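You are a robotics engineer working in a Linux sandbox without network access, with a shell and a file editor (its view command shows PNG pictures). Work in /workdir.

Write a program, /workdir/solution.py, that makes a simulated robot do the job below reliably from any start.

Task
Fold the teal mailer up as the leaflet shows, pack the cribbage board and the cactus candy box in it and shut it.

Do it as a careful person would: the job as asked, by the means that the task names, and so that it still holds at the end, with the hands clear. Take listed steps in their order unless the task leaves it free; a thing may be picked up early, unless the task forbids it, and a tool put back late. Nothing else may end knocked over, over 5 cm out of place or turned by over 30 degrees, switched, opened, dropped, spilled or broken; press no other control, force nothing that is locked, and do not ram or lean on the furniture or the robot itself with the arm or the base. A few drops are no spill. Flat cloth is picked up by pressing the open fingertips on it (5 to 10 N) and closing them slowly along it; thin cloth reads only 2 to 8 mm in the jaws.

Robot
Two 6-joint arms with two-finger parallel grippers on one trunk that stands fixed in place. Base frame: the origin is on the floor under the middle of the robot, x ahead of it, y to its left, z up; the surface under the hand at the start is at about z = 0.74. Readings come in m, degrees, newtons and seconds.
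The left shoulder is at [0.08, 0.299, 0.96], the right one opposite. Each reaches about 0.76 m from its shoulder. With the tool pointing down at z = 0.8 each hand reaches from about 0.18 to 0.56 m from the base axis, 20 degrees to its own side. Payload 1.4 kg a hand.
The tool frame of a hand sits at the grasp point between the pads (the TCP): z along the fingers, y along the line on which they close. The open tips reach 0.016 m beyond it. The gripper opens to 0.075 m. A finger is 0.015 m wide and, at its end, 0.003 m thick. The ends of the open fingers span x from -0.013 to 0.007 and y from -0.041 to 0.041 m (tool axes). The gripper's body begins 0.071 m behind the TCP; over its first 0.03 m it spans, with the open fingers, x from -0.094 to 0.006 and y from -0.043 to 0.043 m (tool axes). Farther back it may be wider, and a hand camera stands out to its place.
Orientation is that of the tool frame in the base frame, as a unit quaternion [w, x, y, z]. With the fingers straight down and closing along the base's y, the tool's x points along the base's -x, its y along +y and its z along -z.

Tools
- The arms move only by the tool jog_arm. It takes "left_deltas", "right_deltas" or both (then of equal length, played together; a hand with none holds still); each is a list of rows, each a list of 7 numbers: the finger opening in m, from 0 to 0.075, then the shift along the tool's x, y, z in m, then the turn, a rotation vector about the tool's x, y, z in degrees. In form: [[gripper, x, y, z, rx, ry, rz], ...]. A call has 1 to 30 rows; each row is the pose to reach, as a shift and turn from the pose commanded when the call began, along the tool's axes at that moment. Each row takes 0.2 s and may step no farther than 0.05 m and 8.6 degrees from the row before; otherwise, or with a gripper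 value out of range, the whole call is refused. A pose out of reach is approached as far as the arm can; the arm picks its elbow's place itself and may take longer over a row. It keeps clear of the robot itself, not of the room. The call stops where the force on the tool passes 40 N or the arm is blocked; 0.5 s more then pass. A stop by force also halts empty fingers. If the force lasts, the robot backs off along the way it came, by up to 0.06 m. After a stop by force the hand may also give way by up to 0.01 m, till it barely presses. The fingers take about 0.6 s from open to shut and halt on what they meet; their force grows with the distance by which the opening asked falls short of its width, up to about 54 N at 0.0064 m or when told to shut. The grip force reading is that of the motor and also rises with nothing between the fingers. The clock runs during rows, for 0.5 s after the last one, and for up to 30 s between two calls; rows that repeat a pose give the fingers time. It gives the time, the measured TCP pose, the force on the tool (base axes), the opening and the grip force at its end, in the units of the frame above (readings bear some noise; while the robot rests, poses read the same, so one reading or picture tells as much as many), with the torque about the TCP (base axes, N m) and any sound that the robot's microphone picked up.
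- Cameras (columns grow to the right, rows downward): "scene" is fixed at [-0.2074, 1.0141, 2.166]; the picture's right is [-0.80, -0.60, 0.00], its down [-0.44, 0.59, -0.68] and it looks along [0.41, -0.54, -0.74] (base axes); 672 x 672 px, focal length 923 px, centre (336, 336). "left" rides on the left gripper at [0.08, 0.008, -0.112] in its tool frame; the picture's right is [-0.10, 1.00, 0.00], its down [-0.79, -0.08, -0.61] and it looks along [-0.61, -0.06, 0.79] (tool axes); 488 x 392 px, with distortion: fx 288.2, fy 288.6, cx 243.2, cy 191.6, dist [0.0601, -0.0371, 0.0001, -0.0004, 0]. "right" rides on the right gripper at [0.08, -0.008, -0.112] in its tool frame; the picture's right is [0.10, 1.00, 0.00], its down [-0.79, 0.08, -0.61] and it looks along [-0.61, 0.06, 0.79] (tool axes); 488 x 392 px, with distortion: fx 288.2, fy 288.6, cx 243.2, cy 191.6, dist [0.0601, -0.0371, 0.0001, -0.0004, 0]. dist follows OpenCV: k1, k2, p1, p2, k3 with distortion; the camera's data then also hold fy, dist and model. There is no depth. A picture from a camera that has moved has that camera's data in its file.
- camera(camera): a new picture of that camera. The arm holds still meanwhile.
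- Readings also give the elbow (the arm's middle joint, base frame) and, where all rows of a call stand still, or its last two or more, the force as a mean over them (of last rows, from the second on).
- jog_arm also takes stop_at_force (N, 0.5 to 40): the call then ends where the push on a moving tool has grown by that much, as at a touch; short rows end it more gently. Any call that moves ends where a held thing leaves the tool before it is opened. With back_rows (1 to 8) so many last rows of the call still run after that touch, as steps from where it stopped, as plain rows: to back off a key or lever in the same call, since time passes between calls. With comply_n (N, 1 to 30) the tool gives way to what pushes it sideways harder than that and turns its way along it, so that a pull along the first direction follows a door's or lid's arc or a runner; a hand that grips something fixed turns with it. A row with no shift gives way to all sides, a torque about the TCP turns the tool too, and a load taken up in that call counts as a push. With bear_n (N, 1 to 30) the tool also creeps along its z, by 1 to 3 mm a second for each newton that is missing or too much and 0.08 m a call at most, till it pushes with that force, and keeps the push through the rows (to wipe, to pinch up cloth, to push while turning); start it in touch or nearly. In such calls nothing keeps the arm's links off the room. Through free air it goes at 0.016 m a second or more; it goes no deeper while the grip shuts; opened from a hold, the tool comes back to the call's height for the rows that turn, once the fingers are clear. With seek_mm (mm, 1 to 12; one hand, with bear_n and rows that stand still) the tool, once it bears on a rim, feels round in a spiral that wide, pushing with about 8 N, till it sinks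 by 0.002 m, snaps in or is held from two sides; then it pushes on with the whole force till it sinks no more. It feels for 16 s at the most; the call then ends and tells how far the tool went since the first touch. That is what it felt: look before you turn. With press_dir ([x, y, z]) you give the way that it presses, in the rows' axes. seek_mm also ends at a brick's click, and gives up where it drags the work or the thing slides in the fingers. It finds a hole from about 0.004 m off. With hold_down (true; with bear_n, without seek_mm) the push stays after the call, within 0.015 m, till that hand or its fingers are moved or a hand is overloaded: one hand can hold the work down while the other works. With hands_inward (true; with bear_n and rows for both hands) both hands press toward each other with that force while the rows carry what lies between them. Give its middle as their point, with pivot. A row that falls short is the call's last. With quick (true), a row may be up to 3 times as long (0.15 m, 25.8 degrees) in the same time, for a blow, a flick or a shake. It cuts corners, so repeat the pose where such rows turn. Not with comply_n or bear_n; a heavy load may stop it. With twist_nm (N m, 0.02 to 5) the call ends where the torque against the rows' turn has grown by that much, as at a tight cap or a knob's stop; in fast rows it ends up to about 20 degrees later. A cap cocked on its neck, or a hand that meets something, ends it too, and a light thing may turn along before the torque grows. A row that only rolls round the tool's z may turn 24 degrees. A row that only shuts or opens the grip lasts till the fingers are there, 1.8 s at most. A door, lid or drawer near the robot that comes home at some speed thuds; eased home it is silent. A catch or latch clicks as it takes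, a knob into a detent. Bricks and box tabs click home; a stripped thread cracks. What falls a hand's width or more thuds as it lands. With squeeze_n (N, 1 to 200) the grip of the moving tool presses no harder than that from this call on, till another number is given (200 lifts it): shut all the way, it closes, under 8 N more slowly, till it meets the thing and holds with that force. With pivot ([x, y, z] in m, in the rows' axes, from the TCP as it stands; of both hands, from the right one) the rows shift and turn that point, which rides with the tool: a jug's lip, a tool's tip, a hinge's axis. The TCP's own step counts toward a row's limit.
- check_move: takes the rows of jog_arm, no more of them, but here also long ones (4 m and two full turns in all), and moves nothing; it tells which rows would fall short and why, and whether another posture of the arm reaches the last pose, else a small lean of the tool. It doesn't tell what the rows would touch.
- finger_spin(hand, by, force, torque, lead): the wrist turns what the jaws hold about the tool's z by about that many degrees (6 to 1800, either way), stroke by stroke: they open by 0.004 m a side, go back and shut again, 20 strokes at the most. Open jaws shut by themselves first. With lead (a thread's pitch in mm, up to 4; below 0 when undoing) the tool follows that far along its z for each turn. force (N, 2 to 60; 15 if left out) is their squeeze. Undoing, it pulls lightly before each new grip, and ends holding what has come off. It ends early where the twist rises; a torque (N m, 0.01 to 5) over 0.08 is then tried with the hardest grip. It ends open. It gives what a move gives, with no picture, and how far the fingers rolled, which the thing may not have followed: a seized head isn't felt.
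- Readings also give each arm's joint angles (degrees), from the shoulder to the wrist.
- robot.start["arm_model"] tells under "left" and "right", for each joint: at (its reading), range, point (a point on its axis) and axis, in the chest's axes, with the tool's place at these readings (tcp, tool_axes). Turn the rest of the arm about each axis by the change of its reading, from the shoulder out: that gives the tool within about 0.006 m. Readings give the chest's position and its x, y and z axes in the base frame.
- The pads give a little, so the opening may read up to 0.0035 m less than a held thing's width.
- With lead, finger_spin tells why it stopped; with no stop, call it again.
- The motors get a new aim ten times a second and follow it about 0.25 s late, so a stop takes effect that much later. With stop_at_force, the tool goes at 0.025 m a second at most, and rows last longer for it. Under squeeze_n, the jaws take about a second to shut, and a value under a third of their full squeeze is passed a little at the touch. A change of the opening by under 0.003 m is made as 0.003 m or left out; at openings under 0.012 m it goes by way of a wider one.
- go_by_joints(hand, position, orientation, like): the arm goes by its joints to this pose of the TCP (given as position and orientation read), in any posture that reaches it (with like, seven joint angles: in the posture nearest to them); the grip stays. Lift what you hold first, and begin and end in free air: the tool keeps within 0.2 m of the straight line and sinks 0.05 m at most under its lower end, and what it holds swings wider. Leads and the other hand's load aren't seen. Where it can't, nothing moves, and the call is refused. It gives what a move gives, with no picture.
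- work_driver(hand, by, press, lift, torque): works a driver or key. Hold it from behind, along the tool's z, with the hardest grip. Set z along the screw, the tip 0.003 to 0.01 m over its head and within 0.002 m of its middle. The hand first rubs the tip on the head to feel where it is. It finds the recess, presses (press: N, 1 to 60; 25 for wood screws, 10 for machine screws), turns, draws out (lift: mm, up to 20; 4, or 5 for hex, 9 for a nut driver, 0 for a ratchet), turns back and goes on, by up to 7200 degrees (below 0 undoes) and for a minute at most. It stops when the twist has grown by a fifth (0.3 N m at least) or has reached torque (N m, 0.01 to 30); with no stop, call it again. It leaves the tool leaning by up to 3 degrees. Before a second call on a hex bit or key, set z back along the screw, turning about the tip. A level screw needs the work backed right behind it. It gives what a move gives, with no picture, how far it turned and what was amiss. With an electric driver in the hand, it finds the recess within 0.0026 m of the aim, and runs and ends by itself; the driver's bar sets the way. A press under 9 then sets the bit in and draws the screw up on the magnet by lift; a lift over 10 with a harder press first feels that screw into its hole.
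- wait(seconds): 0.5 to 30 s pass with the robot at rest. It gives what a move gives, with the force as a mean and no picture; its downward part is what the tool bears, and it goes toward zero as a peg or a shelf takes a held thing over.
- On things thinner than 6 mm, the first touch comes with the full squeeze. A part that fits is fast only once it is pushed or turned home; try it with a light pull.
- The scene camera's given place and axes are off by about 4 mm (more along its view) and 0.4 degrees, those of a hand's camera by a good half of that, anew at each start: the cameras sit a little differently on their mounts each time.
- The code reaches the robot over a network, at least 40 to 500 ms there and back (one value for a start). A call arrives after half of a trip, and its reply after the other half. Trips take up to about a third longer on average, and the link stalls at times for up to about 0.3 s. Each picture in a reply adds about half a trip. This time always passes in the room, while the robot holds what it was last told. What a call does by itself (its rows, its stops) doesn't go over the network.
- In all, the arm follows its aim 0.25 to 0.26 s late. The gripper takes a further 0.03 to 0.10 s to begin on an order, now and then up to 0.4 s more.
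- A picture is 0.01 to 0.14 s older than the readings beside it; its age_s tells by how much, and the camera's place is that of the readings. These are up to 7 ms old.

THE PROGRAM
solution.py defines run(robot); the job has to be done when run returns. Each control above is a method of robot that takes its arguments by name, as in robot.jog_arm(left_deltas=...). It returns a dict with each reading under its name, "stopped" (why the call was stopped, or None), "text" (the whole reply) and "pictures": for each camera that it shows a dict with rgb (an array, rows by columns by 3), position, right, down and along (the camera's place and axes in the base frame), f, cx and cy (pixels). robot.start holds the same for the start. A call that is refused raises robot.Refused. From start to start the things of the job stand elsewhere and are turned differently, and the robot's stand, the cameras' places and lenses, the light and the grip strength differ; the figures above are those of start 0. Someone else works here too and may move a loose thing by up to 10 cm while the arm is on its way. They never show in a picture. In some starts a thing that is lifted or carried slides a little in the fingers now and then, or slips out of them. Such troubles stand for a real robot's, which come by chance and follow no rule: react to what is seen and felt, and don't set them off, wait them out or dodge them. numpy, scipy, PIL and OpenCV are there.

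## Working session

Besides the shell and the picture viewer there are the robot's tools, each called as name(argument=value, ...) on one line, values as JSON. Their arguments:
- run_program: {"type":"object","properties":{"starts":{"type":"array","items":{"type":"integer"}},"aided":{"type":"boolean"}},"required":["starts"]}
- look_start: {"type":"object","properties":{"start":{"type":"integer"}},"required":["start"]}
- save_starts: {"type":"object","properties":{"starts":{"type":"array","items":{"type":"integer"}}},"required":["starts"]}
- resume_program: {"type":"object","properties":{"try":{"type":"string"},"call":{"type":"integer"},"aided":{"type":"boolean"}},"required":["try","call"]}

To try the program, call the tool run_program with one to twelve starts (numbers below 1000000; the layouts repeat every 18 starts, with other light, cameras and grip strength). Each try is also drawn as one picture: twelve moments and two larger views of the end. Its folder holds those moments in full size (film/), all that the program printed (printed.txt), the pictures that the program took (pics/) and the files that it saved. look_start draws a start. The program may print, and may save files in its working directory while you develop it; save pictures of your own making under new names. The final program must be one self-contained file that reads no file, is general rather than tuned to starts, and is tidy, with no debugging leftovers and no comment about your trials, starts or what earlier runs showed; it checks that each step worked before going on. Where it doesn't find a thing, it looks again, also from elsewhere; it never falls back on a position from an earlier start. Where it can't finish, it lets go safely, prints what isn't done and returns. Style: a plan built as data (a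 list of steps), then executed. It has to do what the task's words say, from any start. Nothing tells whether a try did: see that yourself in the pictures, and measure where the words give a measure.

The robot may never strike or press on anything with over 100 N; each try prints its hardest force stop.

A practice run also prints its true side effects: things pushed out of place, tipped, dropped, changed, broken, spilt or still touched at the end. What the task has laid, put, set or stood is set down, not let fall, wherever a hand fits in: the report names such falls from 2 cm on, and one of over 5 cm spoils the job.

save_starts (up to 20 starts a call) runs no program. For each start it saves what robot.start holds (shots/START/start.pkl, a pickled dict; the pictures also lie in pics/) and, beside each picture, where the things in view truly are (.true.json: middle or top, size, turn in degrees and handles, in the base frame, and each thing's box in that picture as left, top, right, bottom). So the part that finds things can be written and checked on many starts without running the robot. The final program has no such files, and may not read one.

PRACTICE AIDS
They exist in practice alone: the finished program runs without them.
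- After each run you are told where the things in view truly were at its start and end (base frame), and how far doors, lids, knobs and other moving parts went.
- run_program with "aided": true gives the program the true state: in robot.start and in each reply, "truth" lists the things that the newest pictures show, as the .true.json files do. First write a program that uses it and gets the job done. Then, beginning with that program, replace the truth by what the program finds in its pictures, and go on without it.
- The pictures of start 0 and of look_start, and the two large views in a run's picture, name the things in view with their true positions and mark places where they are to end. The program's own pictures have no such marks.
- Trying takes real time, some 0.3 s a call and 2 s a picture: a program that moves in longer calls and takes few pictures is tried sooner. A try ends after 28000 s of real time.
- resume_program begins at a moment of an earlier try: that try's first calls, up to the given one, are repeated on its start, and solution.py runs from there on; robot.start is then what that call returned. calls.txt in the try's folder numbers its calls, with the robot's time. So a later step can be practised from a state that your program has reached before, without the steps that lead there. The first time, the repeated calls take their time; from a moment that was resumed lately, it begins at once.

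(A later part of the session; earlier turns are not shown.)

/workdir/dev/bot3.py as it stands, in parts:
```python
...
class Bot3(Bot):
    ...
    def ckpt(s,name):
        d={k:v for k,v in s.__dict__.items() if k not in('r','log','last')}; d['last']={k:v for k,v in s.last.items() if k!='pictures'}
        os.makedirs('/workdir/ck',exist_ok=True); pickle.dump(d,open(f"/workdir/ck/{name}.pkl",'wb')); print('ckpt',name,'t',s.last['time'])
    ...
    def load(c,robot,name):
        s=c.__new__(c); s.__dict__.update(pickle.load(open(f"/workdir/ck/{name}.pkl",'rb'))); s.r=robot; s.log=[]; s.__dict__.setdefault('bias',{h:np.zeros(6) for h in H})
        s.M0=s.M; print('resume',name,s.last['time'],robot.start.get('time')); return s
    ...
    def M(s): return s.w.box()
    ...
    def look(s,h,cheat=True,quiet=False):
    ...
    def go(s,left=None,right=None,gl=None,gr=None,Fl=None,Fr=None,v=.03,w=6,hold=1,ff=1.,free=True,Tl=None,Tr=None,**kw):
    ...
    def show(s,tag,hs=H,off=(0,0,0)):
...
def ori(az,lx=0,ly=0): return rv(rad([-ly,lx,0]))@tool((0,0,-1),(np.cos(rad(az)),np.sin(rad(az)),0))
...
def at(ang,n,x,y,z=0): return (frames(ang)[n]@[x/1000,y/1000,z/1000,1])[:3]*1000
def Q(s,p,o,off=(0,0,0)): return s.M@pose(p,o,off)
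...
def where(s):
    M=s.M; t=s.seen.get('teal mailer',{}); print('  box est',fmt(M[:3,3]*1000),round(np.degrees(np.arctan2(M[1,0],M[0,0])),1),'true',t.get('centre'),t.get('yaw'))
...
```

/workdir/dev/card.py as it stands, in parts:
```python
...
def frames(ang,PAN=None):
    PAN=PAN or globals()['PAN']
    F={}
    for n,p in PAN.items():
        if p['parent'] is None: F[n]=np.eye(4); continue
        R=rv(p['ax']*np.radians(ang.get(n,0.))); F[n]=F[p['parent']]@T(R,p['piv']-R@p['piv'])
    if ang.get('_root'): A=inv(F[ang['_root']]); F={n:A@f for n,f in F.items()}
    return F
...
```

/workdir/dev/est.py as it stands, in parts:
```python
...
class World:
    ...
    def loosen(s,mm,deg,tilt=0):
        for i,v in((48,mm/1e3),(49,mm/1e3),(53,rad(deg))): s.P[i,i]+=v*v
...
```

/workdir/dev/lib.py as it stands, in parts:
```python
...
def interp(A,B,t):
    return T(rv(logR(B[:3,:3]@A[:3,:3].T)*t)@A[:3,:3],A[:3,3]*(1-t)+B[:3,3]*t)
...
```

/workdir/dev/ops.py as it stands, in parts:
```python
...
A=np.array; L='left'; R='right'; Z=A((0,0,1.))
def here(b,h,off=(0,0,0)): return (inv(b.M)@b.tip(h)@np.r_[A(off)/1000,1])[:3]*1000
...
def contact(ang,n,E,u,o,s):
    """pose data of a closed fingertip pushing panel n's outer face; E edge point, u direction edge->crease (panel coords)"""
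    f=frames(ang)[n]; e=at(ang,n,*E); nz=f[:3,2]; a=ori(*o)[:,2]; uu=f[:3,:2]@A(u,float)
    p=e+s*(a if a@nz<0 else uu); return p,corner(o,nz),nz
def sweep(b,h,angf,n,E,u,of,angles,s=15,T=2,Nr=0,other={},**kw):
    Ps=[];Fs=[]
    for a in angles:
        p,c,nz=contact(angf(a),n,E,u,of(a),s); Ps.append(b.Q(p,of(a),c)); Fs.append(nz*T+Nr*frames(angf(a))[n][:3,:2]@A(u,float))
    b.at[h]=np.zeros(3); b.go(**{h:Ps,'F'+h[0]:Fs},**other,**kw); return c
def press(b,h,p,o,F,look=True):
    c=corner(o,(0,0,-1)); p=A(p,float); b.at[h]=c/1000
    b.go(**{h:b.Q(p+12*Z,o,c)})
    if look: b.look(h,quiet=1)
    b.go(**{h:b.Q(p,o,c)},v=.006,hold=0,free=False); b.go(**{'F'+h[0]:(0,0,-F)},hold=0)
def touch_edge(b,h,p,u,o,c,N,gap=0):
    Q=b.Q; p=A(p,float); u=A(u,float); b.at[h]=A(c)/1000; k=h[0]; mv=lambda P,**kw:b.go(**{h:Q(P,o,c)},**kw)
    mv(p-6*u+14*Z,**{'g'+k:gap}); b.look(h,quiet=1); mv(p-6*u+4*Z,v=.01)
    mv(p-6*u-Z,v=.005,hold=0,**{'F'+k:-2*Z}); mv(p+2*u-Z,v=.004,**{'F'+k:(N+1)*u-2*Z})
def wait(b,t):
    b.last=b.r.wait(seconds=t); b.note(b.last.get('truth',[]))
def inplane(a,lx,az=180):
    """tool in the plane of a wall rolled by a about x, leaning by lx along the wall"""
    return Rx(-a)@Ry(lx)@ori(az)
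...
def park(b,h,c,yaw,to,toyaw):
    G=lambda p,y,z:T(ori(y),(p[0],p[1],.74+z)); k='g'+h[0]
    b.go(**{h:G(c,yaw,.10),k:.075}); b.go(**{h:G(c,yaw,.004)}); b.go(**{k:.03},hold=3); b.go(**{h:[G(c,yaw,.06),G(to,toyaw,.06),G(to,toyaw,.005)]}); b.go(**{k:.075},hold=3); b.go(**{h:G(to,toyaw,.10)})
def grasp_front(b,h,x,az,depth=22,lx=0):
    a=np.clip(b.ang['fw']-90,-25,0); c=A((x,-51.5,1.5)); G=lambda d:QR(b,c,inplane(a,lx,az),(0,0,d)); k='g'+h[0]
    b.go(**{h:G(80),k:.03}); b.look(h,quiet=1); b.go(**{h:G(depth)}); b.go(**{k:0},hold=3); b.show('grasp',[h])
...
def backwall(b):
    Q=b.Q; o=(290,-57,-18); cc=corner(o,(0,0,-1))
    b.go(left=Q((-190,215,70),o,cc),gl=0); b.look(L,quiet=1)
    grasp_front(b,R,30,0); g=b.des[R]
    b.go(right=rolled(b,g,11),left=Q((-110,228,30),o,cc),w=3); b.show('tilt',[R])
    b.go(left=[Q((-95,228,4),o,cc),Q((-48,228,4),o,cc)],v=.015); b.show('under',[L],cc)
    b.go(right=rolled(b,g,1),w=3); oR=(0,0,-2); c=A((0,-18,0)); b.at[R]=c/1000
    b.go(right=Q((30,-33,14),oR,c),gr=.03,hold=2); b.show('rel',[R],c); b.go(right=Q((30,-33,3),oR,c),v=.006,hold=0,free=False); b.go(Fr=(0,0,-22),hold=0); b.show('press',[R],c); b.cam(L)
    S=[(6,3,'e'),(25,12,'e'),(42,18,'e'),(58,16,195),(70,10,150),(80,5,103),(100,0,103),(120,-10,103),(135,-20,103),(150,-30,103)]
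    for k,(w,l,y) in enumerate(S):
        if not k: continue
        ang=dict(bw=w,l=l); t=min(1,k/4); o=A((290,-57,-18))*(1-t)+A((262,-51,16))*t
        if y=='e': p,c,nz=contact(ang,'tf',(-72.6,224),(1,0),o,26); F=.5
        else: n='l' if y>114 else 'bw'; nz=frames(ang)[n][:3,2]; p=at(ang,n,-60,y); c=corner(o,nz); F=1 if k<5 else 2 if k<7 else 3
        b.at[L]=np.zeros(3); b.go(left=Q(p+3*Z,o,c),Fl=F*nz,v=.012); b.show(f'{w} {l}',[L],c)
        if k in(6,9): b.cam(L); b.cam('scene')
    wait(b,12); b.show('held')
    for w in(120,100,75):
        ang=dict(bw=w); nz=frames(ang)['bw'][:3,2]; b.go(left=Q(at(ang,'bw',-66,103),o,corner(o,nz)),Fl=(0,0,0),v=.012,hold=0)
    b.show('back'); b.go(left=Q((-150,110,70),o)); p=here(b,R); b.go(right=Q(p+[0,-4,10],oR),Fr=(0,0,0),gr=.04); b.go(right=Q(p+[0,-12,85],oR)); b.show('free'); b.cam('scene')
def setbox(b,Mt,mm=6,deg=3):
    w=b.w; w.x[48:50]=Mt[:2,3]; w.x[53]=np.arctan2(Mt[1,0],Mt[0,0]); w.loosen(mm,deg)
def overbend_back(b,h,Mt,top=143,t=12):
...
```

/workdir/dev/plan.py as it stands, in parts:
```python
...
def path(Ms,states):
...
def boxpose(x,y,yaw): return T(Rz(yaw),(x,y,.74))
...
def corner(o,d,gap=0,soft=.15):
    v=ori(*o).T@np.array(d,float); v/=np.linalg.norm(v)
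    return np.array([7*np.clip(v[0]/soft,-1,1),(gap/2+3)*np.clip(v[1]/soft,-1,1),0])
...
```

```bash
cd /workdir
python3 - <<'EOF'
s=open('dev/ops.py').read()
a=s.index("    S=[(6,3,'e'),(25,12,'e')"); e=s.index("def setbox")
s=s[:a]+'''    Ps=[];Fs=[]
    for k,(w,l,y) in enumerate([(25,12,'e'),(42,18,'e'),(58,16,195),(70,10,150),(80,5,103),(102,0,103)],1):
        ang=dict(bw=w,l=l); t=min(1,k/4); o=A((290,-57,-18))*(1-t)+A((262,-51,16))*t
        if y=='e': p,c,nz=contact(ang,'tf',(-72.6,224),(1,0),o,26); F=.5
        else: n='l' if y>114 else 'bw'; nz=frames(ang)[n][:3,2]; p=at(ang,n,-60,y); c=corner(o,nz); F=1 if k<5 else 2.5
        Ps.append(Q(p+3*Z,o,c)); Fs.append(F*nz)
    b.at[L]=np.zeros(3); b.go(left=Ps,Fl=Fs,v=.015); b.show('swept',[L],c); wait(b,4)
    b.go(left=[Q((-62,72,52),o,c),Q((-150,135,80),o)],Fl=(0,0,0),v=.02); p=here(b,R); b.go(right=[Q(p+[0,-4,10],oR),Q(p+[0,-10,85],oR)],Fr=(0,0,0),gr=.04); b.show('free')
def overbend_front(b,x,Mt,end=53,lx=-14,t=12):
    grasp_front(b,L,x,180,20,lx); c=A((x,-51.5,1.5)); E=lambda a:T(inplane(a,lx),c/1000)@T(None,(0,0,-.020)); M0=b.M; Mt=Mt.copy(); Mt[2,3]=M0[2,3]; a0=np.clip(b.ang['fw']-90,-25,0)
    b.go(left=[interp(M0,Mt,u)@E(a0*(1-u)) for u in(.5,1)],w=4,v=.012); setbox(b,Mt,0,0); b.M0=b.M; b.show('moved',[L]); b.at[L]=np.zeros(3)
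    b.go(left=[b.M@E(a) for a in(20,38,end)],Fl=(0,0,-2),Tl=(-.15,0,0),w=4); b.show('end',[L]); wait(b,t); b.show('held',[L])
    b.go(left=[b.M@E(a) for a in(38,20,-4)],Fl=(0,0,0),Tl=(0,0,0),w=4); b.show('back',[L]); b.go(gl=.03,hold=2); b.go(left=b.M@E(-4)@T(None,(0,0,-.07))); b.w.loosen(5,3); b.look(L); b.where()
'''+s[e:]
open('dev/ops.py','w').write(s)
EOF
cat > solution.py <<'EOF'
import sys; sys.path.insert(0,'/workdir/dev')
from ops import *
@guarded
def run(robot):
    b=Bot3.load(robot,'c'); Q=b.Q
    park(b,L,(.51,.288),22+180,(.33,.45),180)
    overbend_front(b,-25,boxpose(.375,.06,-68))
    backwall(b); b.go(right=T(ori(130),(.30,-.2,.88)))
    overbend_back(b,L,boxpose(.38,.02,-90)); b.cam('scene'); b.ckpt('h')
EOF
```

```text
(no output)
```

resume_program(try="035_start11", call=76, aided=true)

```text
start 11: the program ran to its end; ended at 243 s after 51 calls; force stops 0; side effects: none; picture: runs/048_start11/film.png
truly, at the start (base frame, m): teal mailer middle [0.408, 0.015, 0.741], turned -99.0 degrees; cribbage board middle [0.529, 0.264, 0.748], turned 51.0 degrees; teal mailer inside top [0.412, 0.014, 0.743], turned -99.0 degrees; cactus candy box middle [0.23, -0.163, 0.749], turned 91.0 degrees; teal mailer right front ear middle [0.31, -0.079, 0.741], turned to -0.0 degrees (shut 90.0, open 0.0); teal mailer right outer wall middle [0.389, -0.104, 0.741], turned to -0.0 degrees (shut 90.0, open 0.0); teal mailer right wall top middle [0.383, -0.138, 0.741], turned to -0.0 degrees (shut 90.0, open 0.0); teal mailer right inner wall middle [0.378, -0.172, 0.741], turned to -0.0 degrees (shut 90.0, open 0.0); teal mailer front wall middle [0.326, 0.028, 0.741], turned to 0.0 degrees (shut 90.0, open 0.0); teal mailer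 right back ear middle [0.471, -0.104, 0.741], turned to 0.0 degrees (shut 90.0, open 0.0); teal mailer back wall middle [0.49, 0.001, 0.741], turned to -0.0 degrees (shut 90.0, open 0.0); teal mailer left front ear middle [0.344, 0.134, 0.741], turned to -0.0 degrees (shut 90.0, open 0.0); teal mailer right lid wing middle [0.554, -0.11, 0.741], turned to 0.0 degrees (shut 90.0, open 0.0); teal mailer left outer wall middle [0.427, 0.133, 0.741], turned to -0.0 degrees (shut 90.0, open 0.0); teal mailer lid middle [0.57, -0.011, 0.741], turned to -0.0 degrees (shut 90.0, open 0.0); teal mailer left back ear middle [0.505, 0.108, 0.741], turned to 0.0 degrees (shut 90.0, open 0.0)
truly, at the end (base frame, m): teal mailer middle [0.373, 0.016, 0.741], turned -92.0 degrees; cribbage board middle [0.336, 0.454, 0.748], turned -1.0 degrees; cactus candy box middle [0.23, -0.163, 0.749], turned 91.0 degrees; teal mailer left lid wing middle [0.445, 0.114, 0.853], turned to 1.3 degrees (shut 90.0, open 0.0); teal mailer left back ear middle [0.432, 0.122, 0.771], turned to 1.2 degrees (shut 90.0, open 0.0); teal mailer left wall top middle [0.377, 0.171, 0.742], turned to 1.2 degrees (shut 90.0, open 0.0); teal mailer left inner wall middle [0.378, 0.204, 0.744], turned to 1.0 degrees (shut 90.0, open 0.0); teal mailer left outer wall middle [0.376, 0.136, 0.742], turned to 0.5 degrees (shut 90.0, open 0.0); teal mailer left front ear middle [0.32, 0.125, 0.771], turned to -1.1 degrees (shut 90.0, open 0.0); teal mailer lid middle [0.442, 0.014, 0.853], turned to 0.0 degrees (shut 90.0, open 0.0); teal mailer right front ear middle [0.314, -0.09, 0.771], turned to -1.3 degrees (shut 90.0, open 0.0); teal mailer right inner wall middle [0.367, -0.173, 0.743], turned to 0.7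 degrees (shut 90.0, open 0.0); teal mailer back wall middle [0.429, 0.014, 0.773], turned to 80.8 degrees (shut 90.0, open 0.0); teal mailer right wall top middle [0.368, -0.139, 0.742], turned to 0.8 degrees (shut 90.0, open 0.0); teal mailer right lid wing middle [0.439, -0.086, 0.853], turned to 1.0 degrees (shut 90.0, open 0.0); teal mailer right outer wall middle [0.369, -0.104, 0.742], turned to 0.4 degrees (shut 90.0, open 0.0)
truly, parts that move: teal mailer right front ear turns from 90 (shut) to 0 (open) degrees: -0 at the start, -9 to 0.2 on the way, -1.3 at the end; teal mailer right outer wall turns from 90 (shut) to 0 (open) degrees: -0 at the start, -0 to 2.9 on the way, 0.4 at the end; teal mailer right wall top turns from 90 (shut) to 0 (open) degrees: -0 at the start, -0 to 5.5 on the way, 0.8 at the end; teal mailer right inner wall turns from 90 (shut) to 0 (open) degrees: -0 at the start, -0.1 to 1 on the way, 0.7 at the end; teal mailer front wall turns from 90 (shut) to 0 (open) degrees: 0 at the start, 0 to 140.8 on the way, 83.2 at the end; teal mailer right back ear turns from 90 (shut) to 0 (open) degrees: 0 at the start, 0 to 1.4 on the way, 1.3 at the end; teal mailer back wall turns from 90 (shut) to 0 (open) degrees: -0 at the start, -0 to 138.8 on the way, 80.8 at the end; teal mailer left front ear turns from 90 (shut) to 0 (open) degrees: -0 at the start, -9 to -0 on the way, -1.1 at the end
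=141 lfe=-9 rfe=-9
back |l[-28.8 -58.9 22.9] e[1.0 -6.1 2.0] F[1 0 4] g2.2/53 |M[-2 -7 2] 1 t0 fw=87 lfe=-1 rfe=-1
  look15 l 134/170 chi2 [0.4 5.9 0.6] 
  box est [370.1 59.0 740.0] -67.2 true [0.368, 0.059, 0.742] -67.0
grasp |r[29.4 -52.1 23.7] e[-0.6 1.7 0.4] F[0 0 2] g2.2/53 |M[-2 -6 2] 1 t0 fw=84 lfe=-1 rfe=-1
tilt |r[35.6 -52.0 40.3] e[0.1 1.8 6.3] F[-1 -0 3] g2.2/53 |M[-0 -6 23] 1 t9 fw=83 lfe=-1 rbe=1 rfe=-1 row=3 rwt=6
under |l[-48.1 230.7 4.8] e[-0.1 2.7 0.8] F[-0 -1 0] |M[1 -7 23] 1 t9 fw=83 lfe=-1 rbe=1 rfe=-1 row=3 rwt=6
rel |r[28.5 -33.7 13.7] e[-1.5 -0.7 -0.3] F[-0 -1 1] g30.2/0 |M[2 -5 5] 0 t4 bw=1 fw=84 lfe=-1 rbe=1 rfe=-1 rwt=1
press |r[29.3 -35.4 0.2] e[-0.7 -2.4 -2.8] F[-1 -1 22] g30.2/0 |M[3 -4 1] 0 t0 bw=6 fw=84 l=4 lfe=-1 rbe=1 rfe=-1 rwt=1
swept |l[-61.0 48.0 51.7] e[-1.0 5.7 -3.5] F[0 5 0] |M[3 -4 1] 0 t0 bw=97 fw=84 l=-2 lfe=-1 llw=1 rbe=1 rfe=-1
   warn rarm=-14(tf)
free |l[-150.3 132.9 80.3] e[-0.3 -2.1 0.3] F[-0 -2 0] |r[28.3 -65.8 79.0] e[-1.4 -2.2 -5.5] F[0 -0 -1] g40.0/0 |M[3 -4 1] 0 t0 bw=49 fw=84 l=1 lfe=-1 llw=1 rfe=-1 rwt=1
  look18 l 105/142 chi12 [-3.8 -4.1 -2.9] 
at |l[-109.0 73.1 28.9] e[0.0 -2.8 -0.4] F[-0 1 1] g30.0/0 |M[3 -4 1] 0 t0 bw=49 fw=84 l=1 lfe=-1 llw=1 rbe=1 rfe=-1 riw=1
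grasp |l[-109.6 71.2 26.5] e[-0.6 -4.6 -2.9] F[1 -1 2] g2.0/53 |M[4 -6 2] 1 t1 bw=54 fw=83 lbe=-4 lfe=-1 llw=1 low=1 rbe=1 rfe=-1 riw=1
moved |l[-110.5 42.9 34.6] e[-1.5 -5.4 -3.8] F[-1 1 0] g2.2/53 |M[10 1 8] 6 t4 bw=92 fw=83 lbe=-5 lfe=-1 llw=1 low=3 rfe=-1 riw=1 rwt=1
a120 |l[-106.2 35.7 38.8] e[2.8 2.7 5.3] F[1 0 2] g2.2/53 |M[12 1 15] 1 t6 bw=116 fw=83 lbe=-3 lfe=-1 liw=1 llw=1 low=3 lwt=1 rfe=-1 riw=1 rlw=1
a132 |l[-108.9 28.6 31.2] e[0.1 1.9 2.2] F[1 0 3] g2.2/52 |M[9 -0 12] 1 t5 bw=131 fw=83 lbe=-3 lfe=-1 liw=1 llw=1 low=3 lwt=1 rfe=-1 riw=1 rlw=1
a143 |l[-109.1 23.3 31.6] e[-0.1 1.4 7.8] F[-2 -2 6] g2.2/53 |M[8 -4 17] -1 t7 bw=139 fw=83 lbe=-4 lfe=-1 liw=1 llw=1 low=3 lwt=2 rfe=-1 riw=1 rlw=1
held |l[-108.9 23.3 31.8] e[0.1 1.3 8.0] F[-1 -1 7] g2.2/53 |M[8 -4 17] -1 t7 bw=139 fw=83 lbe=-4 lfe=-1 liw=1 llw=1 low=3 lwt=2 rfe=-1 riw=1 rlw=1
back |l[-111.6 51.3 33.4] e[-2.6 -3.4 -4.9] F[-0 -1 1] g2.0/53 |M[4 -8 5] -2 t2 bw=84 fw=83 lbe=1 lfe=-1 liw=1 llw=1 low=2 lwt=1 rfe=-1 riw=1 rwt=1
free |l[-145.5 58.0 95.4] e[-1.5 -2.0 -3.4] F[1 1 0] g30.0/0 |M[4 -7 1] -2 t0 bw=81 lbe=1 lfe=-1 liw=1 llw=1 lwt=1 rfe=-1 rwt=1
  look19 l 97/122 chi5 [-1.6 4.2 1.6] 
  box est [373.2 19.8 739.9] -91.2 true [0.373, 0.016, 0.741] -92.0
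ckpt h t 242.8
```

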